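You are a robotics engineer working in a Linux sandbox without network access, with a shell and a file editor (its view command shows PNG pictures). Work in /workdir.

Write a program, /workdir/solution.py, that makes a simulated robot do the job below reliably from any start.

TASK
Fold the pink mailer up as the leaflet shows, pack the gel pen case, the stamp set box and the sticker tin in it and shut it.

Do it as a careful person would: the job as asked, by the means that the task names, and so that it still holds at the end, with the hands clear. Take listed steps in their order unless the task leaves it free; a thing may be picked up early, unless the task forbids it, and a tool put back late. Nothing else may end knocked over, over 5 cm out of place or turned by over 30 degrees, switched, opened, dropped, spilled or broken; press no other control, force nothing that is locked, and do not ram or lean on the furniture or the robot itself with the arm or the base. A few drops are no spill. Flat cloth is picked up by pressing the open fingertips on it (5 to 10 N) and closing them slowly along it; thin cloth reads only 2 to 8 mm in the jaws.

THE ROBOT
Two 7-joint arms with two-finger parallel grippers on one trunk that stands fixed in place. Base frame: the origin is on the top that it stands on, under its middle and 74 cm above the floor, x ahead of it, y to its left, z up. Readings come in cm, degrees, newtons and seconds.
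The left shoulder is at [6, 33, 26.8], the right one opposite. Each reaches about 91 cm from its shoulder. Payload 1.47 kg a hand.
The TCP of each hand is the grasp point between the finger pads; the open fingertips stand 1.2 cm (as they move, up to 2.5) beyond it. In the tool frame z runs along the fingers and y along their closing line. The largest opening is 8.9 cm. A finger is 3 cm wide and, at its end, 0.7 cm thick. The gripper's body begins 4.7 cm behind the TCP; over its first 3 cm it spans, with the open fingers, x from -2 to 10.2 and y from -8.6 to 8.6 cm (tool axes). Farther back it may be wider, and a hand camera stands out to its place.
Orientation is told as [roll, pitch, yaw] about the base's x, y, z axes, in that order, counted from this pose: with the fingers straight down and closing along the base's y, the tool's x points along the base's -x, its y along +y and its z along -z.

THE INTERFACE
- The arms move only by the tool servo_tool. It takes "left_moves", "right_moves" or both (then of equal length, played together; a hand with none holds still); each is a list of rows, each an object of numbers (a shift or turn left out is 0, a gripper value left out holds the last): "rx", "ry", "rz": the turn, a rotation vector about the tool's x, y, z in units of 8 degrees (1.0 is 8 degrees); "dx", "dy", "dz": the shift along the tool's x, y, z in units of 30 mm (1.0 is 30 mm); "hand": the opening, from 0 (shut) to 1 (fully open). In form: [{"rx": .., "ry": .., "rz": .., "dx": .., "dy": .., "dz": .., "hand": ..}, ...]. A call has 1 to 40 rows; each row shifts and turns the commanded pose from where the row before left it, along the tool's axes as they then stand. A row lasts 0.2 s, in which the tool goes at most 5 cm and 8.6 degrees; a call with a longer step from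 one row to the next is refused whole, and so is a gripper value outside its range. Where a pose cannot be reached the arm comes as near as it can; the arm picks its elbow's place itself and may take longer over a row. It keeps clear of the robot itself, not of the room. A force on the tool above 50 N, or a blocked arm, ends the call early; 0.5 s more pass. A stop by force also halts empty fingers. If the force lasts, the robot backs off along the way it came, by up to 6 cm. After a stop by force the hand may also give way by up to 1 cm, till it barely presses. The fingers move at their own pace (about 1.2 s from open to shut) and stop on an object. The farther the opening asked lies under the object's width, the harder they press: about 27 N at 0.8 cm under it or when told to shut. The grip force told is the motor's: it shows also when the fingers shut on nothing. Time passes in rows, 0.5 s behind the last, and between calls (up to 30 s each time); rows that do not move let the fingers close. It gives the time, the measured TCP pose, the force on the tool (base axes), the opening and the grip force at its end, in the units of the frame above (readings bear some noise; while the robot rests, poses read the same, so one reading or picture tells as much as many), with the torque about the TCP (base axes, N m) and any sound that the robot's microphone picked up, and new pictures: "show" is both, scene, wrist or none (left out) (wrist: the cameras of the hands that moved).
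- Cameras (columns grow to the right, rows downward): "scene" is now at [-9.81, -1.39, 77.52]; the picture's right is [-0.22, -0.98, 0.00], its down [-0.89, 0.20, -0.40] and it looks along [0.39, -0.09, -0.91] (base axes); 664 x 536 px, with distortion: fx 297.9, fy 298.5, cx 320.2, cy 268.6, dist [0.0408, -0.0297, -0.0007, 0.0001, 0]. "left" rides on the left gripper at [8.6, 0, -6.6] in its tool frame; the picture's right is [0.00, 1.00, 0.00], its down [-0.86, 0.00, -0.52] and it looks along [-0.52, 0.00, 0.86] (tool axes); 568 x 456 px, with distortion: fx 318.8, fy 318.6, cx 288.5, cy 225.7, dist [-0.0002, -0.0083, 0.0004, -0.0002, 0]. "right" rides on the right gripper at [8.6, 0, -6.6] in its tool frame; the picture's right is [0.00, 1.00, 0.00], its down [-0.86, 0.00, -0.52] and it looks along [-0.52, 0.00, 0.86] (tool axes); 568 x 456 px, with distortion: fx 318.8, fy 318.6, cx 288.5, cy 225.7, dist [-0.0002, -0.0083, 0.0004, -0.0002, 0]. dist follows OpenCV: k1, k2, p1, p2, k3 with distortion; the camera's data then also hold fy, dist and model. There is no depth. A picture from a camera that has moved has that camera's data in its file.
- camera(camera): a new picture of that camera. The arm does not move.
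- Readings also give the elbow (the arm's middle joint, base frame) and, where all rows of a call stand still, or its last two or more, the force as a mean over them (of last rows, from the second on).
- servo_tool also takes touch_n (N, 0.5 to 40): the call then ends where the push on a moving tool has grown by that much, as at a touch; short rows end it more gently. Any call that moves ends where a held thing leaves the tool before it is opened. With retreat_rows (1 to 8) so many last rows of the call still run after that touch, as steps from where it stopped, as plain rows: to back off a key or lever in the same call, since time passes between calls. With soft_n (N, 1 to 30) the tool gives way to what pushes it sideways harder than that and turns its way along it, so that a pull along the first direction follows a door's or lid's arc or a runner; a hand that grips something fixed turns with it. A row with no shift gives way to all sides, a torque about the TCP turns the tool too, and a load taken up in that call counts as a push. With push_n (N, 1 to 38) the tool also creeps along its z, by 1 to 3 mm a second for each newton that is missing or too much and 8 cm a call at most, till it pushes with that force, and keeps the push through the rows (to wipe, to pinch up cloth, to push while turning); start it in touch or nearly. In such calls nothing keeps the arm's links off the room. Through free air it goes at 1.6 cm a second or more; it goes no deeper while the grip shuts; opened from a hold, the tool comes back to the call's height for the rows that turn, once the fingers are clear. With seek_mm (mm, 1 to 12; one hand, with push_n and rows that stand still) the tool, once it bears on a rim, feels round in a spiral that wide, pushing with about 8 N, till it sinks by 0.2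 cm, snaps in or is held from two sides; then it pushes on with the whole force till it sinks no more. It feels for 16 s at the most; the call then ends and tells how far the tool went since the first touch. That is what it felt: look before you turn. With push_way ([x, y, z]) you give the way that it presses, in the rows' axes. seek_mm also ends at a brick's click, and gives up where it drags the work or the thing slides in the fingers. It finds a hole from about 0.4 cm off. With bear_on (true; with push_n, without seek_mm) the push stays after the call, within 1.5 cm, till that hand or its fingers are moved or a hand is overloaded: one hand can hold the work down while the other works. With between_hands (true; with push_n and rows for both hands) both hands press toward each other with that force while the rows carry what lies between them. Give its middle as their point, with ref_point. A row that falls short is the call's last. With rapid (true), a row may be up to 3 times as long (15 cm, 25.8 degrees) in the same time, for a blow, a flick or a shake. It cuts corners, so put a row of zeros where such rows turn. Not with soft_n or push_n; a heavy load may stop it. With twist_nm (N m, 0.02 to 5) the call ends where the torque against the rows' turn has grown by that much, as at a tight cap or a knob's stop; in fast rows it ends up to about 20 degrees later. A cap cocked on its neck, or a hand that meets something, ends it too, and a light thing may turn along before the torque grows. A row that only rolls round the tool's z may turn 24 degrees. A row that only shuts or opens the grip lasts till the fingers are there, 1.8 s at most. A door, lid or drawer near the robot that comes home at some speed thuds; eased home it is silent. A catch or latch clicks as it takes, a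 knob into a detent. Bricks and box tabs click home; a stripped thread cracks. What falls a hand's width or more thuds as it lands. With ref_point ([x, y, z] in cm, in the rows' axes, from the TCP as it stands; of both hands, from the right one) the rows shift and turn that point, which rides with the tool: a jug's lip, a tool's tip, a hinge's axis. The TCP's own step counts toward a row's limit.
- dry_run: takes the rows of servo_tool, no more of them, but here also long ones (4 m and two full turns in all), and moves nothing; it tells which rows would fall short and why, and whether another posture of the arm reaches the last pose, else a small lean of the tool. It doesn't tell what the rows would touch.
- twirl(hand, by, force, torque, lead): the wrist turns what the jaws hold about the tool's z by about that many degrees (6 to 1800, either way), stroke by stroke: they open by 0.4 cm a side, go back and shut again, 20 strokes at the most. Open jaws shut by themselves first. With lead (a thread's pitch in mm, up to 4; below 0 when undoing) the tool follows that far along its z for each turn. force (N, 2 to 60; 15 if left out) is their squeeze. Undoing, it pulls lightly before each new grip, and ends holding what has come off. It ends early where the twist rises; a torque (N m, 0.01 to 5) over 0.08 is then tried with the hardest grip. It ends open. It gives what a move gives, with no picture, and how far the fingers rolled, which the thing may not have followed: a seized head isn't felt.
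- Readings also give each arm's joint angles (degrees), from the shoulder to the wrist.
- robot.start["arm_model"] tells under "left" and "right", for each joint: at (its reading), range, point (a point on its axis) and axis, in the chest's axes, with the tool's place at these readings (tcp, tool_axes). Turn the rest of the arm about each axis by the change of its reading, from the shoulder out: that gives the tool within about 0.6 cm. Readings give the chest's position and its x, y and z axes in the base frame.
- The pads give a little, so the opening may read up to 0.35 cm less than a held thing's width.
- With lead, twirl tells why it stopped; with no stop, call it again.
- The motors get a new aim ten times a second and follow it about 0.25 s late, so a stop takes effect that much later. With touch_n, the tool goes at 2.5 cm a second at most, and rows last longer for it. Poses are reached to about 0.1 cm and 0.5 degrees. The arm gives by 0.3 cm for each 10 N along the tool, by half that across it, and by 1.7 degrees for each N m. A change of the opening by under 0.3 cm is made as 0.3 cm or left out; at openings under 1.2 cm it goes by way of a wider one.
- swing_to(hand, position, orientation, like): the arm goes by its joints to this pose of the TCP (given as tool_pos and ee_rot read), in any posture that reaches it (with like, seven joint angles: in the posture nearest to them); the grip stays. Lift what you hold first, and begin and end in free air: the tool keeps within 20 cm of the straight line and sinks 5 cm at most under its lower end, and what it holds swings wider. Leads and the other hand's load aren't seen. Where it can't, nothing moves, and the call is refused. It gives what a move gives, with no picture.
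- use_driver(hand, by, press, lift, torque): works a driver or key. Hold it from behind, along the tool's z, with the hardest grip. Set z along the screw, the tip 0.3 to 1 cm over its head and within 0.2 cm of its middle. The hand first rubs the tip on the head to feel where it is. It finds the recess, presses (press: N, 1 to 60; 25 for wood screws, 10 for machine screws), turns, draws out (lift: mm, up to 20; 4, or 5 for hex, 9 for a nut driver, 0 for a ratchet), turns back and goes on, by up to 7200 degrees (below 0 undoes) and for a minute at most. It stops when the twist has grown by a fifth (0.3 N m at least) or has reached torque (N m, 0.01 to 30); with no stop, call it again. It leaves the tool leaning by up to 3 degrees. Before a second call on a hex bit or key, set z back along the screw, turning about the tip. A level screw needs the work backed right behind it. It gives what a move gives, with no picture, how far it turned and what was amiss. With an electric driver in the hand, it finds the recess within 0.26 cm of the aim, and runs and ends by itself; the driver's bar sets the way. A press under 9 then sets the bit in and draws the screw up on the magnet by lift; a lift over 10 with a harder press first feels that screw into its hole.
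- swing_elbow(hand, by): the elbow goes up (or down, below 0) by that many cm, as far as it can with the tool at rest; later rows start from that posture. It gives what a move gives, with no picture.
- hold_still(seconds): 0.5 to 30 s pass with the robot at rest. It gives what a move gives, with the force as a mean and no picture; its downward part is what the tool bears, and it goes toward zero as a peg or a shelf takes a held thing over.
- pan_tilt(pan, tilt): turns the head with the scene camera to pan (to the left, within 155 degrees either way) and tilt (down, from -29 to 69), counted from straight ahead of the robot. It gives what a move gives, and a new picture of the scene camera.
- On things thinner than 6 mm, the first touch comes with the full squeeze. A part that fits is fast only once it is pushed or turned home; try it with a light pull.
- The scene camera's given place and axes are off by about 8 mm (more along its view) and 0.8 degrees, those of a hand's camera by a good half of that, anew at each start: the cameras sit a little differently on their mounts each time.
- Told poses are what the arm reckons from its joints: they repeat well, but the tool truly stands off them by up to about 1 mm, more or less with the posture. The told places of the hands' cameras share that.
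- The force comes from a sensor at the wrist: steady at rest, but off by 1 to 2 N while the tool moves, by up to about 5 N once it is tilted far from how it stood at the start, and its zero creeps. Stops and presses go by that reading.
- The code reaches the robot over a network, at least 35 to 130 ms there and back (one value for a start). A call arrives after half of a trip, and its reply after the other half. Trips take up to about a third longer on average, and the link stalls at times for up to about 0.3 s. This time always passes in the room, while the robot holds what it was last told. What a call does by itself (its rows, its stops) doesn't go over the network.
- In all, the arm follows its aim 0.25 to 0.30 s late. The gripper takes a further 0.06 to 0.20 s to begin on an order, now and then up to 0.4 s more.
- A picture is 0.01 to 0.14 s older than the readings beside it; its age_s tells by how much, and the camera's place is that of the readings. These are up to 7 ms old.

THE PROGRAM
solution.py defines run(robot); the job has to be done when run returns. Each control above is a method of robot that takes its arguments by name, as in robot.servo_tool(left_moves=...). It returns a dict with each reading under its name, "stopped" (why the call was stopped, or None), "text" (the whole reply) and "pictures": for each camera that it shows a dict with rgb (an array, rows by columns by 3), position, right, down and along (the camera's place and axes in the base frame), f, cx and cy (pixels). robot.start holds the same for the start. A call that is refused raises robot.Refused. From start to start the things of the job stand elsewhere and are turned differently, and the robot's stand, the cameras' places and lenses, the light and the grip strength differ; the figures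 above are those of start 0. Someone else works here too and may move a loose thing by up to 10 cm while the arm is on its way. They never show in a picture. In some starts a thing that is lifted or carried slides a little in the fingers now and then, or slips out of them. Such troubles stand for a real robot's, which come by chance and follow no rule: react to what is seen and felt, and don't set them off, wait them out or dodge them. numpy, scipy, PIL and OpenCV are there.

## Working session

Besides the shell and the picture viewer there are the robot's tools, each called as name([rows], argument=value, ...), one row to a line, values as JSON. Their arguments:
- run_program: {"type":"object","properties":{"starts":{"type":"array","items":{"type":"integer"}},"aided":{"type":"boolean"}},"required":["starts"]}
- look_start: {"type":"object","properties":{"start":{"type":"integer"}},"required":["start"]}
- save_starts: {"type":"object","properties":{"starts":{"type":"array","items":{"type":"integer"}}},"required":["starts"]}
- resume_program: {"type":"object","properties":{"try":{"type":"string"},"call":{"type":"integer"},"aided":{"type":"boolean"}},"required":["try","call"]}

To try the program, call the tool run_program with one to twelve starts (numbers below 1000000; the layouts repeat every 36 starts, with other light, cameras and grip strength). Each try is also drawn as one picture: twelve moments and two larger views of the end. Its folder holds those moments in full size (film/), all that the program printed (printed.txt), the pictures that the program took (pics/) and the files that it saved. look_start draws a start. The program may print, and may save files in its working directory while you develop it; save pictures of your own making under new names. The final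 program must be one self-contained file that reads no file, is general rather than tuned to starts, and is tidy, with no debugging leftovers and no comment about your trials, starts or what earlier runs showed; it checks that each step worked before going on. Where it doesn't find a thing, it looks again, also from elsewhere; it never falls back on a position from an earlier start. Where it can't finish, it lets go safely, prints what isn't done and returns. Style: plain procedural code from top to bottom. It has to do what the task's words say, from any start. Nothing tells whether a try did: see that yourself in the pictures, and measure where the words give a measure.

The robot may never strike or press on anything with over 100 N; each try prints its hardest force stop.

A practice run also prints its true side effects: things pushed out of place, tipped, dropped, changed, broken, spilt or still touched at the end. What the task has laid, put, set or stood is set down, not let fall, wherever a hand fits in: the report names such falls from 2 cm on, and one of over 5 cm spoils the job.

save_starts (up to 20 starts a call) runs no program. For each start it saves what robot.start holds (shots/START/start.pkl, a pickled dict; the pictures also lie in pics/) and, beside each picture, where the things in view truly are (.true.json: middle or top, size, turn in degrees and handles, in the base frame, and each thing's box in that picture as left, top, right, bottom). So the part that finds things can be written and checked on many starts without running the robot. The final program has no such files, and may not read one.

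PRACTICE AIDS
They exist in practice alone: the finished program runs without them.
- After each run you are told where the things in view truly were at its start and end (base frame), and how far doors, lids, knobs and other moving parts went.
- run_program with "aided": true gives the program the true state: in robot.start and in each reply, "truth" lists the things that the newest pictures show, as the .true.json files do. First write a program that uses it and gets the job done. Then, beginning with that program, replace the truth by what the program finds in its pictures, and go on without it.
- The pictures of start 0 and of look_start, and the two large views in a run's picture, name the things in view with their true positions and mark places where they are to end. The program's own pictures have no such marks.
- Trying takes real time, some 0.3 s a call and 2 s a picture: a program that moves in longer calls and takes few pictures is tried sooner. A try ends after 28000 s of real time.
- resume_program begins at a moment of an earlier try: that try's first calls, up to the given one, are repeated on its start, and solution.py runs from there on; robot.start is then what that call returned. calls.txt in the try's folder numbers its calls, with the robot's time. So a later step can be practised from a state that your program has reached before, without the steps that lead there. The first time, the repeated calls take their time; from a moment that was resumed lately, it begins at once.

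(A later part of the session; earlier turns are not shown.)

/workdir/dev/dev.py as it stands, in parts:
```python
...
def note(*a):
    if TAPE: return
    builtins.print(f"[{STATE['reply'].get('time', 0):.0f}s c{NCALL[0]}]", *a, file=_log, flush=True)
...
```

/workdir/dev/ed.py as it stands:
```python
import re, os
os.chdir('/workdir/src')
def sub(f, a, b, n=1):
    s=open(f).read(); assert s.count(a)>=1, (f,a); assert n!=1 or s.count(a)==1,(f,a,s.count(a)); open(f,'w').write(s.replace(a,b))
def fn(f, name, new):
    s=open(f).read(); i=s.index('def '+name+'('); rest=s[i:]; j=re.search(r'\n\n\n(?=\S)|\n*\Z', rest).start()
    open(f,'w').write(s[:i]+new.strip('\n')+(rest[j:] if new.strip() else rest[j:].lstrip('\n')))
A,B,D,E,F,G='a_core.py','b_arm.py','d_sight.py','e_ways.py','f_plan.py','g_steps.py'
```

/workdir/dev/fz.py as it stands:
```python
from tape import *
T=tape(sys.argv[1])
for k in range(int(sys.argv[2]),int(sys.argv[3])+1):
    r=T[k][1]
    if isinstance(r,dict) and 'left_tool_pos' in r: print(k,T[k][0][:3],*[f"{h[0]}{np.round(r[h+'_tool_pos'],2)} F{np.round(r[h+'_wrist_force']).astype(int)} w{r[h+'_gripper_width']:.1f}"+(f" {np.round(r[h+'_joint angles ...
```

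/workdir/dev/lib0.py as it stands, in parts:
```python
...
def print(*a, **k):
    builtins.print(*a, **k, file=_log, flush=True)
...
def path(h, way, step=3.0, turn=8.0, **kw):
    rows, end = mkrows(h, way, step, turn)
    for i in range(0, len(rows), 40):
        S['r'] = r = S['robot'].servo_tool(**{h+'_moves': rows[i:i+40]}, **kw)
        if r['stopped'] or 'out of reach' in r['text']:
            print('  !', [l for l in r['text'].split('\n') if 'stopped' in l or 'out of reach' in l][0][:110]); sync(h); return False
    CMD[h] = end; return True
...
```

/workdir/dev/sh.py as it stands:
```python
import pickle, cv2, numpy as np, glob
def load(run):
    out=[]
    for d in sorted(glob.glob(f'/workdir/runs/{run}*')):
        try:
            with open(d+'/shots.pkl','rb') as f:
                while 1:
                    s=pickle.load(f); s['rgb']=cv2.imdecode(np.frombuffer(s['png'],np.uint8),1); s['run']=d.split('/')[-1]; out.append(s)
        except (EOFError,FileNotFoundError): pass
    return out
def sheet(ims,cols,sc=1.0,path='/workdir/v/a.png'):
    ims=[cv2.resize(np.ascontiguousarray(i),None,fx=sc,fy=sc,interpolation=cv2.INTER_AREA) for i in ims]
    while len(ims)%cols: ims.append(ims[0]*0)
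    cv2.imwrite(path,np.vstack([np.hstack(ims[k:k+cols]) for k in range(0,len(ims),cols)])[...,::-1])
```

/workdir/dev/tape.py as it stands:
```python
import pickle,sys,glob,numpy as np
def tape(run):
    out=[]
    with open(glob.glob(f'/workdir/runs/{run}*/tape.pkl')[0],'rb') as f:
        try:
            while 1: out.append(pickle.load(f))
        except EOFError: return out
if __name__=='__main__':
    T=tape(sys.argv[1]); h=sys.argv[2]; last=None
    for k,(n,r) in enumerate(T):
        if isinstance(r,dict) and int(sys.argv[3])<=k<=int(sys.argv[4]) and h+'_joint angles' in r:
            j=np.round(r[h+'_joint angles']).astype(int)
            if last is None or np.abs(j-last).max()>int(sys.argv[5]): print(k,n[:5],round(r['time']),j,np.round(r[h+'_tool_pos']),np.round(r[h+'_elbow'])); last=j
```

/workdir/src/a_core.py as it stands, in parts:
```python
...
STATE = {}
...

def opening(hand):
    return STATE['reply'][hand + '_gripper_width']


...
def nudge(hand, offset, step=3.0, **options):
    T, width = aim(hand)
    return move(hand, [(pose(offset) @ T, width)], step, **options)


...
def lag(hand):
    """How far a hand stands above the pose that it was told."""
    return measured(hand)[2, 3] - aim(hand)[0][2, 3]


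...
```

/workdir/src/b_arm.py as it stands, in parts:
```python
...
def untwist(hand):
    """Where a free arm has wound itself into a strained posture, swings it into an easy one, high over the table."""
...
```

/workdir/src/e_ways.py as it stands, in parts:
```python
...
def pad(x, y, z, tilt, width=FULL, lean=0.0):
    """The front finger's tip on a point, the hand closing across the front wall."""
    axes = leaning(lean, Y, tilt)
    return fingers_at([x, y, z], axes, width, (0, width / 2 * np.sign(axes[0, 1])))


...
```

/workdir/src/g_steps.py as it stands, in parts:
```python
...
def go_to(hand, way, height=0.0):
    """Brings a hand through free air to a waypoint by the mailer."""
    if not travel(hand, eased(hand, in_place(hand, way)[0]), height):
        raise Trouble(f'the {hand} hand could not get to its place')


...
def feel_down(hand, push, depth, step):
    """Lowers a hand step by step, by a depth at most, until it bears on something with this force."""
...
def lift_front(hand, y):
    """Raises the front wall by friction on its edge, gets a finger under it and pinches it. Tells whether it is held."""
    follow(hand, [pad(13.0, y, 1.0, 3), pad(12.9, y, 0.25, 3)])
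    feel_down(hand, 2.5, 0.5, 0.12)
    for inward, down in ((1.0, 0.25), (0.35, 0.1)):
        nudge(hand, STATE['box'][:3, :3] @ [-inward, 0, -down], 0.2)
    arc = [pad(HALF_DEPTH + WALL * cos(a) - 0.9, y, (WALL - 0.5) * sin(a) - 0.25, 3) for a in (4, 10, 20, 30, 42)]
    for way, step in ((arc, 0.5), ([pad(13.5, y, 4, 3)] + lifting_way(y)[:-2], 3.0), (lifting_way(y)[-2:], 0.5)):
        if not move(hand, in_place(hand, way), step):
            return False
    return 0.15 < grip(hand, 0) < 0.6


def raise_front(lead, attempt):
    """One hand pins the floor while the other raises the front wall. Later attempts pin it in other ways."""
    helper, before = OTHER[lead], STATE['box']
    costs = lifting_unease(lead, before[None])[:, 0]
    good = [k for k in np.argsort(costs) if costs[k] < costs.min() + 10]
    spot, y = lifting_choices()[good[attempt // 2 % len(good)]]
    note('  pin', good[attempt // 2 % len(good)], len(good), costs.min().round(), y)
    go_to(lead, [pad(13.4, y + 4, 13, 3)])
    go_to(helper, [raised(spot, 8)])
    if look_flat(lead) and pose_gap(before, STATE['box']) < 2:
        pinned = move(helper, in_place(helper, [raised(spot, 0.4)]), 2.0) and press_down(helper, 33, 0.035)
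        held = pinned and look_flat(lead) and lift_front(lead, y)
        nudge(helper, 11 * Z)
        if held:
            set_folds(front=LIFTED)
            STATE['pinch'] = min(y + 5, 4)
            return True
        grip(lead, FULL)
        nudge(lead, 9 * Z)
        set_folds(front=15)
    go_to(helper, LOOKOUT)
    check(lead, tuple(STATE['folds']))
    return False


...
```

```bash
cd /workdir/dev; cat off.py | head -40; cat > q15.py <<'EOF'
import sys,re,glob,os
from tape import *
from off import *
for run in sorted(glob.glob('../runs/10[6-9]_*')):
    name=os.path.basename(run)
    if not os.path.exists(run+'/tape.pkl'): continue
    log=open(run+'/log.txt').read().splitlines()
    T=tape(name)
    for i,l in enumerate(log):
        m=re.match(r'\[\d+s c(\d+)\] == raise_front (\w+)',l)
        if not m: continue
        c=int(m.group(1)); h=m.group(2)
        ok=[k for k in range(c,min(c+45,len(T))) if isinstance(T[k][1],dict) and h+'_tool_pos' in T[k][1]]
        ks=[k for k in ok if T[k][1][h+'_tool_pos'][2]<2.0]
        if not ks: continue
        ks=[k for k in ks if k<ks[0]+9]
        up=[k for k in ok if k>ks[-1]][:2]
        print(name[:3],name[-3:],h[0],*[f"{np.round(T[k][1][h+'_joint angles']).astype(int)}" for k in (ok[0],ok[1],ks[0],*up[:1])], np.round(T[ks[0]][1][h+'_tool_pos'][:2]))
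EOF
python3 q15.py
```

```text
# offline helpers
import sys, glob, time; sys.path.insert(0,'/workdir/dev')
import numpy as np, cv2
def note(*a): print(*a)
for f in sorted(glob.glob('/workdir/src/*.py')): exec(open(f).read())
from sh import load, sheet
STATE.update(clicks=0,folds={},items={},pinch=4.0,mount={h:np.zeros(6) for h in HANDS})
def old(s):
    if 'balls' in s: return prepared(s)
    cam=pose(s['position'],np.column_stack([s['right'],s['down'],s['along']]))
    T,w=s['aim'][s['hand']]; b=hand_balls(w); y=33*SIDE[s['hand']]
    balls=np.vstack([np.c_[apply(T,b[:,:3]),b[:,3]]]+[[[6,q,z,6.5] for z in range(0,30,4)] for q in(33,-33)])
    return prepared(dict(s,balls=balls))
def tr(s,n='pink mailer'):
    return next((t for t in s['truth'] if t['name']==n),None)
def tbox(s):
    m=tr(s); return flat_pose(*m['centre'][:2],m['yaw']%180-90) if m else None
def err(B,T):
    d=inverse(T)@B; return f'({d[0,3]:5.2f} {d[1,3]:5.2f} {yaw_of(d):4.1f})'
def overlay(p,B,folds,reach=0.4):
    im=p['rgb'].copy(); im[p['free']<.5]=im[p['free']<.5]//2+np.uint8([0,0,70])
    for n,T in panel_poses(folds).items():
        cv2.polylines(im,[np.clip(project(p,apply(B@T,[(x,y,.15) for x,y in PANELS[n][3]]))*16,-3e4,3e4).astype(np.int32)],True,(0,255,255),1,cv2.LINE_AA,4)
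    for e in match_edges(p,B,folds,None,reach)[2]: cv2.circle(im,(int(e[0]+.5),int(e[1]+.5)),1,(255,255,0),-1)
    return im
106 396 r [  7 -22  12 152   5  52  70] [  7 -22  12 152   5  52  70] [  8  -1  18 160   0  23  81] [ 10 -16  17 165   8  32  74] [ 33. -20.]
106 438 l [-38 -80  63 153  63  95 116] [-38 -80  63 153  63  95 116] [-44 -68  93 151  83  73 117] [-35 -64  84 152  74  72 125] [30. 11.]
106 439 r [ 26   5 -52 128   2  52  49] [ 26   5 -52 127   3  52  49] [ 22  20 -42 138  23  32  38] [ 28   9 -51 143   9  34  45] [ 44. -49.]
106 444 r [-53 -58  54 158  46  75  88] [-53 -58  54 159  46  75  88] [-59 -16  78 163  42  28 104] [-37 -40  52 162  41  55 105] [ 33. -28.]
106 444 r [-54 -60  54 159  46  76  88] [-54 -60  54 159  46  76  88] [-60 -18  80 164  45  30 102] [-35 -33  59 167  46  42 106] [ 33. -28.]
108 438 l [-38 -79  64 153  63  95 116] [-38 -79  63 153  63  95 116] [-44 -68  93 151  83  73 116] [-35 -65  84 152  74  72 125] [30. 11.]
108 439 r [ 25   5 -50 128   2  52  49] [ 25   5 -50 128   2  52  49] [ 22  20 -41 137  23  32  38] [ 28   9 -50 142  10  34  46] [ 44. -49.]
109 447 r [-47 -62  59 155  51  79  79] [-47 -62  59 155  51  79  79] [-54 -56  92 156  76  61  78] [-44 -84  81 160  79  89  80] [ 32. -20.]
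109 447 r [-51 -70  61 155  55  87  76] [-51 -70  61 155  55  86  76] [-53 -54  92 157  74  60  80] [-44 -69  83 159  76  76  82] [ 32. -19.]
109 447 r [-49 -68  61 155  54  84  77] [-49 -68  61 155  54  84  77] [-53 -65  91 156  80  70  78] [-43 -80  82 160  78  87  82] [ 32. -19.]
109 447 r [-50 -72  61 155  56  87  76] [-50 -72  61 155  56  87  76] [-52 -70  91 156  82  74  78] [-42 -71  83 160  76  78  83] [ 32. -19.]
109 447 r [-45 -64  59 156  52  82  80] [-45 -64  59 156  52  81  80] [-52 -59  92 156  77  65  80] [-41 -63  82 160  73  70  85] [ 31. -19.]
109 447 r [-47 -79  60 158  57  94  79] [-47 -79  60 158  57  94  79] [-46 -79  90 158  86  82  83] [-44 -77  91 159  86  80  84] [ 30. -18.]
109 448 r [-42  -7   7 138  -1  51  63] [-42  -7   7 138  -1  51  62] [-39   9   8 147  -5  27  71] [-40  -2   7 152  -1  32  66] [ 38. -52.]
109 450 r [ -8 -16  10 147   4  51  91] [ -8 -16  10 147   4  51  91] [ -5   5  14 153  -2  25 102] [ -4  -8  14 158   4  31  98] [ 40. -28.]
109 452 r [ -2 -15  15 146   4  51  78] [ -2 -15  15 146   4  51  78] [  0   5  19 154  -4  25  91] [  1  -9  19 158   5  32  84] [ 38. -22.]
109 453 r [-57 -67  60 156  53  83  82] [-57 -67  60 156  53  83  82] [-64 -62  92 156  78  67  82] [-52 -62  81 160  72  68  88] [ 34. -24.]
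109 453 r [-52 -67  61 154  55  84  92] [-52 -66  61 154  55  84  92] [-62 -58  93 153  77  64  92] [-48 -60  82 157  71  68  99] [ 34. -21.]
109 454 r [  5 -20  30 148  13  53  85] [  5 -20  30 148  13  52  85] [  4   5  37 154  -6  25 106] [  4  -1  39 157   3  26 100] [ 31. -10.]
109 454 r [  5 -21  30 150  14  53  84] [  5 -21  30 150  14  53  84] [  3   4  38 155  -5  24 105] [  8 -12  38 160  15  32  92] [ 30. -11.]
109 456 r [  5 -23  12 153   5  52  72] [  5 -23  12 153   5  52  71] [  6  -2  18 162   0  23  82] [  9 -17  17 166   8  32  76] [ 33. -21.]
109 457 r [ -3 -12  20 143   6  51  98] [ -3 -12  20 143   6  51  98] [  0  10  22 147  -6  27 113] [  0  10  22 147  -6  27 114] [ 40. -18.]
109 457 r [ -5 -12  22 143   6  51  98] [ -5 -12  22 143   7  51  98] [ -2  10  24 147  -7  27 114] [ -2  -2  26 152   4  32 108] [ 40. -18.]
109 457 r [-21 -14  37 143  12  52  94] [-21 -14  37 143  12  52  94] [-17  12  38 146 -14  28 119] [-16  13  37 146 -15  28 120] [ 40. -18.]
109 457 r [-24 -16  40 144  14  51  92] [-24 -16  40 144  14  51  92] [-20  13  41 147 -17  27 121] [-19  13  40 147 -17  27 122] [ 40. -18.]
109 457 r [-27 -16  43 143  15  52  91] [-27 -16  42 143  15  52  91] [-23  13  44 147 -17  27 121] [-22  13  42 147 -18  27 122] [ 40. -18.]
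109 457 r [-30 -17  46 143  16  52  90] [-30 -17  46 143  16  52  90] [-26  14  47 146 -20  28 123] [-25  14  46 146 -21  28 124] [ 40. -18.]
109 458 r [ 14 -18  11 149   3  51  72] [ 14 -18  11 149   3  51  72] [ 15   2  16 157  -2  24  82] [ 16 -12  15 162   6  31  76] [ 34. -17.]
109 459 r [-11 -13  12 144   4  51  97] [-10 -13  12 144   4  51  97] [ -8   8  15 149  -2  26 107] [ -7  -4  16 154   4  32 104] [ 42. -28.]
109 460 r [ 14  -2 -17 134  -4  51  52] [ 14  -2 -17 134  -4  51  52] [ 15  11 -14 144   2  27  52] [ 14   1 -16 148  -2  32  53] [ 45. -33.]
109 461 r [-48  -9  13 140   1  51  68] [-48  -9  13 140   1  51  68] [-44   8  14 149  -6  26  79] [-45  -4  14 154   1  32  72] [ 37. -51.]
```

```bash
cd /workdir/dev; python3 fz.py 109_start454 48 53 left right | cut -c1-200;  python3 fz.py 109_start454 70 90 left right| cut -c1-200; grep -n "stopped" ../runs/106_start444/log.txt | head -3 | cut -c1-200; python3 fz.py 106_start444 28 46 left right | cut -c1-200
```

```text
48 ser l[ 18.33 -12.29   2.41] F[ 0  2 28] w0.0 [-50 -33 129 152 -10 -26 139] r[ 30.09 -10.35   1.37] F[3 2 7] w8.9 [  4   5  37 156  -6  22 107]
49 ser l[ 18.33 -12.3    2.41] F[ 0  2 28] w0.0 [-50 -33 129 152 -10 -26 139] r[ 29.87 -10.46   1.35] F[5 2 8] w8.9 [  4   4  37 157  -6  22 107]
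50 ser l[ 18.21 -12.45   2.71] F[ 0 -1  6] w0.8 [-50 -33 129 152 -10 -26 138] r[ 29.67 -10.73   3.09] F[0 0 0] w8.9 [  4  -1  39 157   3  26 100]
51 ser l[ 18.3  -12.37  13.39] F[ 0 -1  0] w0.0 [ -4 -17  83 154  -4  -5 124] r[ 29.62 -10.69   3.01] F[0 0 0] w8.9 [  4  -1  39 157   2  26 101]
52 ser l[ 18.29 -12.38  13.42] F[ 0 -1  0] w0.0 [ -4 -17  83 154  -4  -4 124] r[ 29.62 -10.69   3.01] F[0 0 0] w8.9 [  4  -1  39 157   2  26 100]
53 ser l[ 18.29 -12.38  13.42] F[ 0 -1  0] w0.0 [ -4 -17  83 154  -4  -4 124] r[ 29.53 -10.71  12.04] F[0 0 0] w8.9 [  9 -20  35 153  16  48  90]
70 ser l[19.4   2.8  24.21] F[ 1 -1  0] w0.0 [ 56 -50  11 162   9  42  91] r[ 32.61 -13.89  14.38] F[0 0 0] w8.8 [  5 -21  30 150  14  53  84]
71 ser l[ 18.08 -12.7   10.65] F[ 0 -1  0] w0.0 [-22 -18 100 153 -11  -7 130] r[ 32.62 -13.9   14.4 ] F[0 0 0] w8.8 [  5 -21  30 150  14  53  84]
73 ser l[ 18.07 -12.58   3.  ] F[ 0 -1  0] w0.0 [-48 -32 126 151 -17 -22 142] r[ 32.62 -13.89  14.4 ] F[0 0 0] w8.8 [  5 -21  30 150  14  53  84]
74 ser l[ 18.1  -12.57   2.55] F[-1  1  6] w0.0 [-49 -33 127 151 -17 -23 143] r[ 32.62 -13.89  14.4 ] F[0 0 1] w8.8 [  5 -21  30 150  14  53  84]
75 ser l[ 18.09 -12.59   2.46] F[ 0  4 16] w0.0 [-49 -34 127 151 -16 -24 143] r[ 32.62 -13.9   14.4 ] F[0 0 0] w8.8 [  5 -21  30 150  14  53  84]
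76 ser l[ 18.09 -12.58   2.44] F[-2  7 31] w0.0 [-49 -34 127 151 -16 -25 143] r[ 32.61 -13.89  14.41] F[0 0 0] w8.8 [  5 -21  30 150  14  53  84]
77 ser l[ 18.08 -12.56   2.43] F[ 0  2 27] w0.1 [-49 -34 127 151 -16 -26 143] r[ 32.61 -13.9   14.41] F[0 0 0] w8.8 [  5 -21  30 150  14  53  84]
78 ser l[ 18.08 -12.55   2.43] F[ 0  3 32] w0.1 [-49 -34 127 151 -16 -26 143] r[ 32.62 -13.89  14.41] F[0 0 0] w8.8 [  5 -21  30 150  14  53  84]
80 ser l[ 18.08 -12.55   2.43] F[ 0  3 33] w0.1 [-49 -34 127 151 -16 -26 143] r[ 30.26 -10.62   1.67] F[0 0 0] w8.8 [  3   4  38 155  -5  24 105]
81 ser l[ 18.08 -12.55   2.43] F[ 0  3 32] w0.1 [-49 -34 127 151 -16 -26 143] r[ 30.25 -10.63   1.57] F[0 0 0] w8.8 [  3   4  38 155  -5  24 105]
82 ser l[ 18.08 -12.55   2.43] F[ 0  3 33] w0.1 [-49 -34 127 151 -16 -26 143] r[ 30.36 -10.62   1.48] F[0 0 1] w8.9 [  3   5  38 155  -6  24 106]
83 ser l[ 18.08 -12.55   2.43] F[ 0  3 32] w0.1 [-49 -34 127 151 -16 -26 143] r[ 30.39 -10.62   1.42] F[0 1 3] w8.9 [  4   5  37 155  -6  23 106]
84 ser l[ 18.08 -12.56   2.43] F[ 0  3 32] w0.1 [-49 -34 127 151 -16 -26 143] r[ 29.82 -10.97   1.37] F[2 1 8] w8.9 [  4   4  38 157  -5  22 105]
85 ser l[ 18.08 -12.56   2.43] F[ 0  3 32] w0.1 [-49 -34 127 151 -16 -26 143] r[ 29.74 -11.02   1.38] F[6 2 6] w8.9 [  4   3  38 158  -4  22 105]
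86 ser l[ 18.03 -12.6    2.41] F[-1  2 32] w0.1 [-49 -34 127 151 -16 -26 143] r[ 28.29 -11.96   5.66] F[9 3 4] w8.9 [  8 -12  38 160  15  32  92]
87 ser l[ 18.01 -12.62   2.41] F[-1  1 31] w0.1 [-49 -34 127 151 -16 -26 143] r[ 28.3  -18.02   5.38] F[3 3 1] w8.9 [ -2  -7  28 156  23  49  68]
88 ser l[ 18.01 -12.62   2.4 ] F[-1  1 32] w0.1 [-49 -34 127 151 -16 -26 143] r[ 31.73 -16.38   5.17] F[-5 -2  6] w0.3 [ -3   2  28 147  17  49  74]
89 ser l[ 18.01 -12.62   2.4 ] F[-1  1 32] w0.1 [-49 -34 127 151 -16 -26 143] r[ 31.73 -16.38   5.17] F[-5 -2  6] w0.3 [ -3   2  28 147  17  50  74]
90 ser l[ 17.91 -12.01  11.88] F[ 0 -1  0] w0.0 [-11 -17  89 154 -12  -5 131] r[ 31.99 -16.28   5.19] F[-2  0  5] w0.3 [ -3   2  28 147  17  49  74]
16:[76s c42] stopped: stopped in row 3 (left hand): the force on the tool passed its limit at 50 N (the readings are from after the stop); the commanded pose is now the measured one
66:[393s c219] stopped: stopped in row 38 (left hand): the force on the tool passed its limit at 56 N (the readings are from after the stop); the commanded pose is now the measured one
69:[395s c221] stopped: stopped in row 3 (left hand): the held thing left the tool; the commanded pose is now the measured one
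29 ser l[ 25.76 -17.36   3.1 ] F[ 0 -1  0] w0.0 [ 21  38  54 131  56 -13  -3] r[ 31.87 -30.82  14.48] F[0 0 0] w8.9 [-53 -58  54 159  46  75  88]
30 ser l[ 25.75 -17.33   2.53] F[-1  2  5] w0.0 [ 20  40  54 131  55 -15  -3] r[ 31.87 -30.81  14.48] F[0 0 0] w8.9 [-53 -58  54 159  46  75  88]
31 ser l[ 25.76 -17.35   2.44] F[-2  4 14] w0.0 [ 19  41  55 131  54 -16  -3] r[ 31.87 -30.81  14.48] F[0 0 0] w8.9 [-53 -58  54 159  46  75  88]
32 ser l[ 25.75 -17.34   2.42] F[-1  7 26] w0.0 [ 18  42  56 131  54 -17  -3] r[ 31.86 -30.81  14.49] F[0 0 0] w8.9 [-53 -58  54 159  46  75  88]
33 ser l[ 25.75 -17.34   2.41] F[-1  4 28] w0.0 [ 18  43  57 131  53 -18  -3] r[ 31.87 -30.81  14.49] F[0 0 0] w8.9 [-53 -58  54 159  46  75  88]
34 ser l[ 25.74 -17.33   2.41] F[-1  2 30] w0.0 [ 17  44  58 132  52 -18  -4] r[ 31.87 -30.81  14.49] F[0 0 0] w8.9 [-53 -58  54 159  46  75  88]
36 ser l[ 25.75 -17.33   2.41] F[-1  2 30] w0.0 [ 17  44  58 132  52 -18  -4] r[ 33.35 -27.55   1.76] F[0 0 0] w8.9 [-59 -16  78 163  42  28 104]
37 ser l[ 25.75 -17.33   2.41] F[-1  2 31] w0.0 [ 17  44  58 132  52 -18  -4] r[ 33.32 -27.55   1.58] F[0 0 0] w8.9 [-60 -16  80 164  42  28 103]
38 ser l[ 25.75 -17.33   2.41] F[-1  2 30] w0.0 [ 17  44  58 132  52 -18  -4] r[ 33.33 -27.55   1.49] F[0 0 0] w8.9 [-61 -16  81 164  42  27 104]
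39 ser l[ 25.75 -17.33   2.41] F[-1  2 30] w0.0 [ 17  44  58 132  52 -18  -4] r[ 33.35 -27.57   1.45] F[-1 -1  3] w8.9 [-61 -16  81 164  42  27 104]
40 ser l[ 25.75 -17.33   2.41] F[ 0  2 30] w0.0 [ 17  44  58 132  52 -18  -4] r[ 32.97 -27.12   1.39] F[ 5 -3  6] w8.9 [-57 -15  78 165  41  25 106]
41 ser l[ 25.74 -17.33   2.41] F[ 0  2 30] w0.0 [ 17  44  58 132  52 -18  -4] r[ 32.96 -27.08   1.38] F[10 -9  6] w8.9 [-56 -14  77 165  40  24 108]
42 ser l[ 25.68 -17.27   2.59] F[0 2 5] w0.1 [ 16  43  58 132  52 -18  -3] r[ 32.83 -27.02   1.41] F[0 0 0] w8.9 [-55 -14  76 165  40  25 108]
43 ser l[ 25.67 -17.29  13.4 ] F[0 0 0] w0.0 [ 24  12  47 134  54   7  12] r[ 32.85 -27.     1.41] F[0 0 0] w8.9 [-55 -14  76 165  40  25 108]
44 ser l[ 25.66 -17.29  13.39] F[0 0 0] w0.0 [ 24  12  47 134  54   7  11] r[ 32.85 -27.     1.41] F[0 0 0] w8.9 [-55 -14  76 165  40  25 108]
45 ser l[ 25.66 -17.28  13.39] F[0 0 0] w0.0 [ 24  12  47 134  54   7  11] r[ 32.81 -27.02  10.51] F[0 0 0] w8.9 [-37 -40  52 162  41  55 105]
46 ser l[ 40.53 -12.05  23.94] F[0 0 0] w0.0 [ 16  17  31 101  18  61   4] r[ 32.8  -27.03  10.49] F[0 0 0] w8.9 [-37 -40  52 162  41  55 105]
```

```bash
cd /workdir/dev; tail -32 ../runs/109_start447/log.txt | cut -c1-330; python3 fz.py 109_start447 205 240 right | cut -c1-170
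```

```text
[270s c164] untwist right [-37. -56.  -3. 158.  20.  89. -27.] [-38. -49.  -3. 129.  21. 110. -20.]
[274s c168] look r ok 0.96 moved(0.1 -0.1 -0) front=24 | true (-0.0 0.2 z0.2 y0 t0) front=23
[277s c170] look l ok 0.87 moved(0.1 0.0 0) front=22 | true (-0.1 0.1 z0.2 y0 t0)
[281s c172] look l ok 0.93 moved(-0.0 -0.0 -0) front=24 | true (-0.1 0.1 z0.2 y0 t0) front=23
[281s c172] calibrated 4 0.92 {'left': array([ 0.4, -0.2,  0.2, -0.2, -0.5,  0.2]), 'right': array([ 0.3, -0.4,  0.2,  0.1,  0.4, -0.4])}
[281s c172] == raise_front right
[281s c172]   pin 2 18 0.0 -1.0
[289s c175] look r ok 0.90 moved(-0.2 0.3 0) front=22 | true (0.1 -0.1 z0.2 y0 t0) front=23
[296s c182] look r ok 0.62 moved(-0.0 0.0 -0) front=20 | true (0.2 -0.2 z0.2 y0 t0) front=23
[310s c191] short: right 5.0 [-55.  -55.1  76.4 160.8  65.5  77.2  71. ] ["right hand out of reach, approached as far as the arm can: row 12 (row 12: the arm would meet the robot's body; short by 1.0 cm and 4.0 degrees)", "right joints allow a turn about the tool's z of: [10.0, -270.0]"]
[322s c196] untwist right [-40. -57.  -1. 158.  22.  90. -28.] [-37. -50.  -3. 129.  22. 110. -19.]
[326s c200] look r ok 0.91 moved(-1.8 -0.0 -3) front=23 | true (0.1 0.1 z0.2 y0 t0) front=24
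[326s c200] == drag
[326s c200] lead right 0 [array([ 21., -17., -17.])] None
[331s c204] look r ok 0.96 moved(0.0 0.1 0) front=23 | true (0.0 0.0 z0.2 y0 t0) front=24
[335s c205] untwist right [-41. -65.  -4. 161.  19.  95. -26.] [-43. -55.  -3. 131.  21. 114. -20.]
[339s c209] look r ok 0.89 moved(-0.0 -0.1 -0) front=23 | true (0.1 0.1 z0.2 y0 t0) front=24
[342s c211] look l ok 0.84 moved(0.0 -0.0 -0) front=25 | true (0.0 0.2 z0.2 y0 t0)
[346s c213] look l ok 0.92 moved(-0.0 -0.0 0) front=24 | true (0.0 0.2 z0.2 y0 t0) front=24
[346s c213] calibrated 4 0.9 {'left': array([ 0.5, -0.3,  0.2, -0.2, -0.6,  0.1]), 'right': array([ 0.2, -0.3,  0.2,  0.1,  0.6, -0.4])}
[346s c213] == raise_front right
[346s c213]   pin 1 17 0.0 -1.0
[353s c216] look r ok 0.81 moved(-0.2 0.5 0) front=22 | true (0.2 -0.3 z0.2 y-0 t0) front=24
[360s c223] look r ok 0.84 moved(-0.0 -0.0 0) front=21 | true (0.2 -0.3 z0.2 y-0 t0) front=24
[369s c231] short: right 5.0 [-44.3 -77.4  91.2 159.3  86.5  79.8  83.9] ["right hand out of reach, approached as far as the arm can: row 1 (row 1: the arm would meet the robot's body; short by 0.4 cm and 0.0 degrees)", "right joints allow a turn about the tool's z of: [70.0, -10.0]"]
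[372s c234] short: right 9.0 [-44.3 -77.4  91.2 159.4  86.5  79.8  83.9] ["right hand out of reach, approached as far as the arm can: row 1 (row 1: the arm would meet the robot's body; short by 3.0 cm and 0.0 degrees)", "right joints allow a turn about the tool's z of: [70.0, -10.0]"]
[377s c236] short: right 47.9 [-46.3 -75.7  88.2 158.2  82.5  82.5  83.2] ["right hand out of reach, approached as far as the arm can: row 2 (row 2: the arm would meet the robot's body; short by 2.2 cm and 6.0 degrees)", "right joints allow a turn about the tool's z of: [70.0, -10.0]"]
[377s c237] swing refused right it found no way there; nothing moved
[379s c238] short: right 52.7 [-46.3 -75.5  87.9 158.2  82.3  82.5  83.2] ["right hand out of reach, approached as far as the arm can: row 2 (row 2: the arm would meet the robot's body; short by 2.4 cm and 6.0 degrees)", "right joints allow a turn about the tool's z of: [70.0, -10.0]"]
[382s c241] look r BAD 0.00 moved(0.0 0.0 -0) front=15 | true (13.1 -20.2 z22.1 y90 t65) front=40 lo=-43 lt=-5 back=8 li=-4
[386s c243] look r BAD 0.02 moved(0.0 0.0 -0) front=15 | true (9.4 -8.0 z29.8 y90 t71) front=19 lo=-21
[386s c243] TROUBLE the mailer is not to be seen as it should be
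205 ser l[32.16 -1.67 24.21] F[0 0 0] w0.0 r[ 21.57 -36.09  24.18] F[-1  1 -1] w0.0 [-41 -65  -4 161  19  95 -26]
206 ser l[32.16 -1.67 24.21] F[0 0 0] w0.0 r[ 21.5  -36.09  40.03] F[-1  1 -1] w0.0 [-39 -55  -5 132  20 113 -18]
207 swi l[32.16 -1.67 24.22] F[0 0 0] w0.0 r[ 21.51 -36.08  40.02] F[-1  1 -1] w0.0 [-40 -55  -4 131  20 113 -18]
208 ser l[32.16 -1.67 24.22] F[0 0 0] w0.0 r[ 21.55 -36.11  24.17] F[-1  1  0] w0.0 [-42 -65  -3 161  19  95 -26]
210 ser l[20.71 -4.92 26.33] F[ 0  0 -1] w0.0 r[ 21.55 -36.1   24.21] F[-1  1  0] w0.0 [-42 -65  -3 161  19  95 -26]
212 ser l[32.23 -1.64 24.12] F[ 0  0 -1] w0.0 r[ 21.55 -36.1   24.21] F[-1  1  0] w0.0 [-42 -65  -3 161  19  95 -26]
214 ser l[32.19 -1.66 24.14] F[ 0  0 -1] w0.0 r[ 28.83 -22.7   14.41] F[0 0 0] w8.9 [-47 -79  60 158  57  94  79]
215 ser l[ 19.96 -11.19  10.58] F[ 0  0 -1] w0.0 r[ 28.83 -22.71  14.43] F[0 0 0] w8.9 [-47 -79  60 158  57  94  79]
217 ser l[ 19.94 -10.67   3.01] F[ 0  0 -1] w0.0 r[ 28.83 -22.71  14.43] F[0 0 0] w8.9 [-47 -79  60 158  57  94  79]
218 ser l[ 19.87 -10.7    2.54] F[-1  2  6] w0.0 r[ 28.83 -22.71  14.43] F[0 0 0] w8.9 [-47 -79  60 158  57  94  79]
219 ser l[ 19.89 -10.65   2.42] F[-2  5 15] w0.0 r[ 28.83 -22.71  14.44] F[0 0 0] w8.9 [-47 -79  60 158  57  94  79]
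220 ser l[ 19.89 -10.64   2.41] F[-2  7 27] w0.0 r[ 28.83 -22.71  14.44] F[0 0 0] w8.9 [-47 -79  60 158  57  94  79]
221 ser l[ 19.89 -10.63   2.4 ] F[-2  4 28] w0.0 r[ 28.83 -22.71  14.44] F[0 0 0] w8.9 [-47 -79  60 158  57  94  79]
222 ser l[ 19.89 -10.62   2.4 ] F[ 0  2 30] w0.0 r[ 28.83 -22.71  14.44] F[0 0 0] w8.9 [-47 -79  60 158  57  94  79]
224 ser l[ 19.89 -10.62   2.4 ] F[ 0  2 30] w0.0 r[ 29.58 -18.12   1.7 ] F[0 0 0] w8.9 [-46 -79  90 158  86  82  83]
225 ser l[ 19.89 -10.62   2.4 ] F[ 0  2 30] w0.0 r[ 29.6  -18.12   1.65] F[0 0 0] w8.9 [-46 -79  90 158  86  82  83]
226 ser l[ 19.89 -10.62   2.4 ] F[ 0  2 30] w0.0 r[ 29.59 -18.11   1.53] F[0 0 0] w8.9 [-46 -79  91 158  86  82  83]
227 ser l[ 19.89 -10.63   2.4 ] F[ 0  2 30] w0.0 r[ 29.62 -18.1    1.43] F[0 0 2] w8.9 [-46 -79  91 158  86  82  83]
228 ser l[ 19.89 -10.63   2.4 ] F[ 0  2 30] w0.0 r[ 29.67 -18.13   1.39] F[0 0 4] w8.9 [-46 -79  91 158  87  82  83]
229 ser l[ 19.89 -10.63   2.4 ] F[ 0  2 30] w0.0 r[ 29.27 -18.04   1.36] F[ 4 -1  6] w8.9 [-44 -77  91 159  86  80  84]
230 ser l[ 19.89 -10.63   2.4 ] F[ 0  2 30] w0.0 r[ 29.27 -18.04   1.36] F[4 0 6] w8.9 [-44 -77  91 159  86  80  84]
231 ser l[ 19.89 -10.63   2.4 ] F[ 0  2 30] w0.0 r[ 29.27 -18.04   1.36] F[ 4 -1  6] w8.9 [-44 -77  91 159  86  80  84]
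232 ser l[ 19.65 -10.05  11.84] F[ 0  0 -1] w0.0 r[ 29.26 -18.04   1.36] F[ 3 -1  7] w8.9 [-44 -77  91 159  86  80  84]
233 ser l[ 19.67 -10.07  11.82] F[ 0  0 -1] w0.0 r[ 29.26 -18.04   1.36] F[3 0 7] w8.9 [-44 -77  91 159  86  80  84]
234 ser l[ 19.67 -10.07  11.82] F[ 0  0 -1] w0.0 r[ 29.26 -18.03   1.36] F[3 0 7] w8.9 [-44 -77  91 159  86  80  84]
235 ser l[32.04 -1.22 24.15] F[ 0  0 -1] w0.0 r[ 29.26 -18.03   1.36] F[3 0 7] w8.9 [-44 -77  91 159  86  80  84]
236 ser l[32.04 -1.21 24.16] F[ 0  0 -1] w0.0 r[ 28.94 -17.81   2.43] F[-13   2  40] w4.3 [-46 -76  88 158  82  82  83]
238 ser l[32.04 -1.21 24.16] F[ 0  0 -1] w0.0 r[ 28.92 -17.82   2.54] F[-14   2  41] w3.6 [-46 -76  88 158  82  82  83]
239 swi l[32.04 -1.22 24.15] F[ 0  0 -1] w0.0 r[ 27.23 -37.91  30.34] F[0 1 0] w0.3 [-29 -52  -1 146  14  90 -12]
240 ser l[32.05 -1.22 24.15] F[ 0  0 -1] w0.0 r[ 27.23 -37.89  30.34] F[0 1 0] w0.3 [-29 -52  -1 146  14  90 -12]
```

```bash
cd /workdir/dev; cp -r ../src ../src_bak_1135; cat > /tmp/e.py <<'EOF'
exec(open('/workdir/dev/ed.py').read())
sub(A,'''def opening(hand):''','''def torque(hand):
    return np.array(STATE['reply'][hand + '_ft_torque'], float)


def opening(hand):''')
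sub(G,'''    feel_down(hand, 2.5, 0.5, 0.12)
    for inward, down in ((1.0, 0.25), (0.35, 0.1)):
        nudge(hand, STATE['box'][:3, :3] @ [-inward, 0, -down], 0.2)
''','''    zero = torque(hand)
    feel_down(hand, 2.5, 0.5, 0.12)
    # Where the front finger has come down beyond the table's edge, the rear one touches first.
    on_table = (torque(hand) - zero) @ STATE['box'][:3, 1] < 0.04
    note('  on table', on_table)
    if not on_table:
        nudge(hand, (lag(hand) + 0.2) * Z)
    for inward, down in ((1.0, 0.25), (0.35, 0.1)):
        nudge(hand, STATE['box'][:3, :3] @ [-inward, 0, -down * on_table], 0.2)
''')
sub(G,'''    go_to(lead, [pad(13.4, y + 4, 13, 3)])
''','''    go_to(lead, [pad(13.4, y + 4, 13, 3)])
    untwist(lead)
''')
EOF
python3 /tmp/e.py; python3 mk.py; cat /tmp/q0.txt | cut -c1-200; cat mk.py | head -70
```

```text
 0 ( 29 -28  35) lift r5/13 l47/0 | ( 44 -26   5) p 1.3 u  0 c  0 |      stay     p 0.0 u  0 c  0 |      stay     p 0.0 u  0 c  1 13s
 1 ( 34 -19  -6) lift r0/0 l2/10 | ( 40 -19  -0) p 0.4 u  0 c  0 |      stay     p 0.0 u  0 c  0 |      stay     p 0.0 u  0 c  0 15s
 2 ( 30 -11  35) lift r0/0 l37/0 | ( 40 -14  -1) p 1.0 u  0 c  0 |      stay     p 0.0 u  0 c  0 |      stay     p 0.0 u  0 c  0 16s
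 3 ( 68 -44  16) lift r440/12 l2058/6 | ( 65 -45   4) p32.0 u 11 c  1 | ( 60 -17   4) p 4.5 u 13 c 24 | ( 36 -48   4) p13.9 u  2 c  0 14s
 4 ( 26 -30   4) lift r0/1 l3/16 | ( 41 -20  -2) p 1.3 u  0 c  0 | ( 38 -26  -2) p 0.6 u  0 c  0 |      stay     p 0.0 u  2 c  1 14s
 5 ( 30 -32  23) lift r3/13 l37/0 | ( 44 -31   5) p 1.2 u  0 c  0 |      stay     p 0.0 u  0 c  0 |      stay     p 0.0 u  0 c  1 13s
 6 ( 20   9  40) lift l6/3 r38/5 | ( 38  15  -2) p 1.6 u  0 c  0 | ( 34  26  -8) p 2.0 u  1 c  0 | ( 34  24  -2) p 0.1 u  2 c  0 14s
 7 ( 37 -55  14) lift r3/13 l1193/6 | ( 49 -42   2) p 1.3 u  0 c  0 | ( 45 -28  -4) p 1.9 u  0 c  0 |      stay     p 0.0 u  0 c  1 11s
 8 ( 29 -22 -17) lift r0/0 l121/13 | ( 41 -22  -5) p 0.9 u  0 c  0 |      stay     p 0.0 u  0 c  0 |      stay     p 0.0 u  0 c  0 10s
 9 ( 40 -24   7) lift r0/0 l34/6 | ( 43 -21   1) p 0.3 u  0 c  0 |      stay     p 0.0 u  0 c  2 | ( 40 -21   1) p 0.2 u  0 c  0 10s
10 ( 25 -18 -34) lift r1/3 l156/17 | ( 40 -18   2) p 1.2 u  0 c  0 | ( 38 -20   2) p 0.3 u  0 c  0 |      stay     p 0.0 u  1 c  2 10s
11 ( 18 -16 -45) lift r189/3 l73/8 | ( 28  -4  15) p 6.2 u  9 c  1 | ( 30  27  -9) p 2.5 u  0 c  0 |      stay     p 0.0 u  1 c  0 10s
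12 ( 26 -23 -34) lift r0/0 l446/13 | ( 39 -17   2) p 1.3 u  0 c  0 | ( 36 -23   2) p 0.5 u  0 c  0 |      stay     p 0.0 u  1 c  0 13s
13 ( 20 -22  -2) lift r0/0 l93/13 | ( 38 -15  -2) p 1.5 u  1 c  2 | ( 33 -25   4) p 2.7 u  0 c  0 |      stay     p 0.0 u  2 c  1 12s
14 ( 38  20  21) lift l0/0 r120/7 | ( 41  20   3) p 0.4 u  0 c  0 |      stay     p 0.0 u  0 c  0 |      stay     p 0.0 u  0 c  0 13s
15 ( 24 -19 -14) lift r0/0 l238/13 | ( 40 -19  -2) p 1.2 u  0 c  0 | ( 37 -19  -2) p 0.2 u  0 c  0 |      stay     p 0.0 u  0 c  0 13s
16 ( 28 -55  -8) lift r2/4 l1388/6 | ( 46 -43   4) p 1.6 u  1 c  0 | ( 43 -28  -8) p 1.4 u  1 c  1 | ( 40 -46  10) p 1.4 u  1 c  0 13s
17 ( 34 -48 -35) lift r0/0 l1556/0 | ( 46 -31   1) p 1.6 u  0 c  0 | ( 38 -37  13) p 1.1 u  1 c  1 |      stay     p 0.0 u  1 c  0 13s
18 ( 31 -28  -1) lift r0/0 l39/7 | ( 45 -28  -1) p 0.9 u  0 c  0 |      stay     p 0.0 u  0 c  0 |      stay     p 0.0 u  0 c  1 13s
19 ( 44 -57  -3) lift r26/12 l2003/6 | ( 48 -51   3) p 0.6 u  1 c  0 | ( 50 -25  -9) p 1.8 u  6 c  0 | ( 53  -7   3) p 1.5 u 10 c  2 13s
20 ( 30 -26  22) lift r0/1 l8/0 | ( 41 -20  -2) p 1.0 u  0 c  0 |      stay     p 0.0 u  0 c  0 |      stay     p 0.0 u 14 c  0 13s
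21 ( 26 -21 -28) lift r0/0 l356/13 | ( 38 -14   2) p 1.3 u  0 c  2 | ( 32 -23   8) p 3.4 u  0 c  0 | ( 32 -30   2) p 0.5 u 48 c  0 13s
22 ( 24 -16  31) lift r0/1 l47/1 | ( 40 -17   1) p 1.4 u  0 c  0 |      stay     p 0.0 u  0 c  1 | ( 39 -20   1) p 0.2 u  4 c  0 13s
23 ( 23 -31  32) lift r76/13 l30/0 | ( 41 -22  -4) p 1.6 u  0 c  0 | ( 38 -24   2) p 0.4 u  0 c  0 |      stay     p 0.0 u  0 c  1 13s
24 ( 28 -29  31) lift r5/13 l30/0 | ( 45 -29   1) p 1.3 u  0 c  0 |      stay     p 0.0 u  0 c  2 | ( 42 -29   1) p 0.2 u  0 c  0 13s
25 ( 31 -20   4) lift r0/0 l1/4 | ( 40 -20  -2) p 0.6 u  0 c  0 | ( 37 -20  -2) p 0.2 u  0 c  0 |      stay     p 0.0 u  0 c  0 13s
26 ( 28 -27  39) lift r7/13 l18/0 | ( 41 -21  -3) p 1.3 u  0 c  0 | ( 40 -21   3) p 0.1 u  0 c  0 |      stay     p 0.0 u  2 c  1 13s
27 ( 33 -27  -8) lift r0/0 l114/1 | ( 41 -20  -2) p 0.7 u  0 c  0 | ( 38 -20  -2) p 0.2 u  0 c  0 |      stay     p 0.0 u  2 c  0 13s
28 ( 36 -36  37) lift r8/7 l43/6 | ( 45 -32   1) p 1.4 u  0 c  0 | ( 44 -32   1) p 0.1 u  2 c  0 | ( 42 -32   1) p 0.1 u  0 c  0 14s
29 ( 28 -53 -14) lift r1/4 l1352/6 | ( 46 -41  -8) p 1.6 u  0 c  0 | ( 32 -40   4) p 2.8 u  4 c 16 |      stay     p 0.0 u  0 c  0 14s
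30 ( 35 -51 -31) lift r1/5 l1819/0 | ( 43 -36  17) p 1.5 u  2 c  0 | ( 41 -32  -1) p 0.5 u  0 c  0 |      stay     p 0.0 u  3 c  0 14s
31 ( 34 -25 -30) lift r0/0 l435/10 | ( 42 -22  -6) p 0.7 u  0 c  0 |      stay     p 0.0 u  0 c  0 |      stay     p 0.0 u  0 c  0 14s
32 ( 40 -24  -1) lift r0/0 l121/1 | ( 44 -24  -1) p 0.3 u  0 c  0 |      stay     p 0.0 u  0 c  0 |      stay     p 0.0 u  0 c  1 14s
33 ( 25 -24 -36) lift r0/0 l478/17 | ( 42 -23  -6) p 1.3 u  0 c  0 |      stay     p 0.0 u  0 c  0 |      stay     p 0.0 u  0 c  0 13s
34 ( 30 -20 -25) lift r0/0 l316/6 | ( 40 -18  -1) p 0.9 u  0 c  0 |      stay     p 0.0 u  0 c  0 | ( 38 -18  -1) p 0.1 u  0 c  0 14s
35 ( 25 -30  15) lift r1/4 l7/1 | ( 40 -18  -3) p 1.4 u  0 c  0 | ( 37 -24   3) p 0.6 u  0 c  0 |      stay     p 0.0 u  0 c  0 14s
# mk.py [RUN:CALL] [watch=a,b] [old=f,g] [files] : joins src and dev helpers into solution.py
# old=f,g : keep the replayed run's own source, and take only these functions from src
import sys, glob, re
new = ''.join(open(f).read() for f in sorted(glob.glob('../src/*.py')))
src = new + open('dev.py').read()
for a in sys.argv[1:]:
    if a.startswith('watch='): src += f'WATCH = {tuple(a[6:].split(","))!r}\n'
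    elif a.startswith('stop='): src += f'STOP = {a[5:]!r}\n'
    elif a.startswith('old='):
        tail = src[src.rindex('REPLAY = ('):]
        src = open(glob.glob(f'../runs/{run}*/solution.py')[0]).read() + tail
        for n in a[4:].split(','):
            r = new[new.index(f'def {n}('):]; src += '\n' + r[:re.search(r'\n\n\n(?=\S)|\n*\Z', r).start()] + f'\nif {n!r} in TRACED: _traced({n!r})\n'
    elif ':' in a: run = a.split(':')[0]; src += f'REPLAY = ({run!r}, {a.split(":")[1]})\n'
    else: src += open(a).read()
open('../solution.py', 'w').write(src); compile(src, 'solution.py', 'exec')
```

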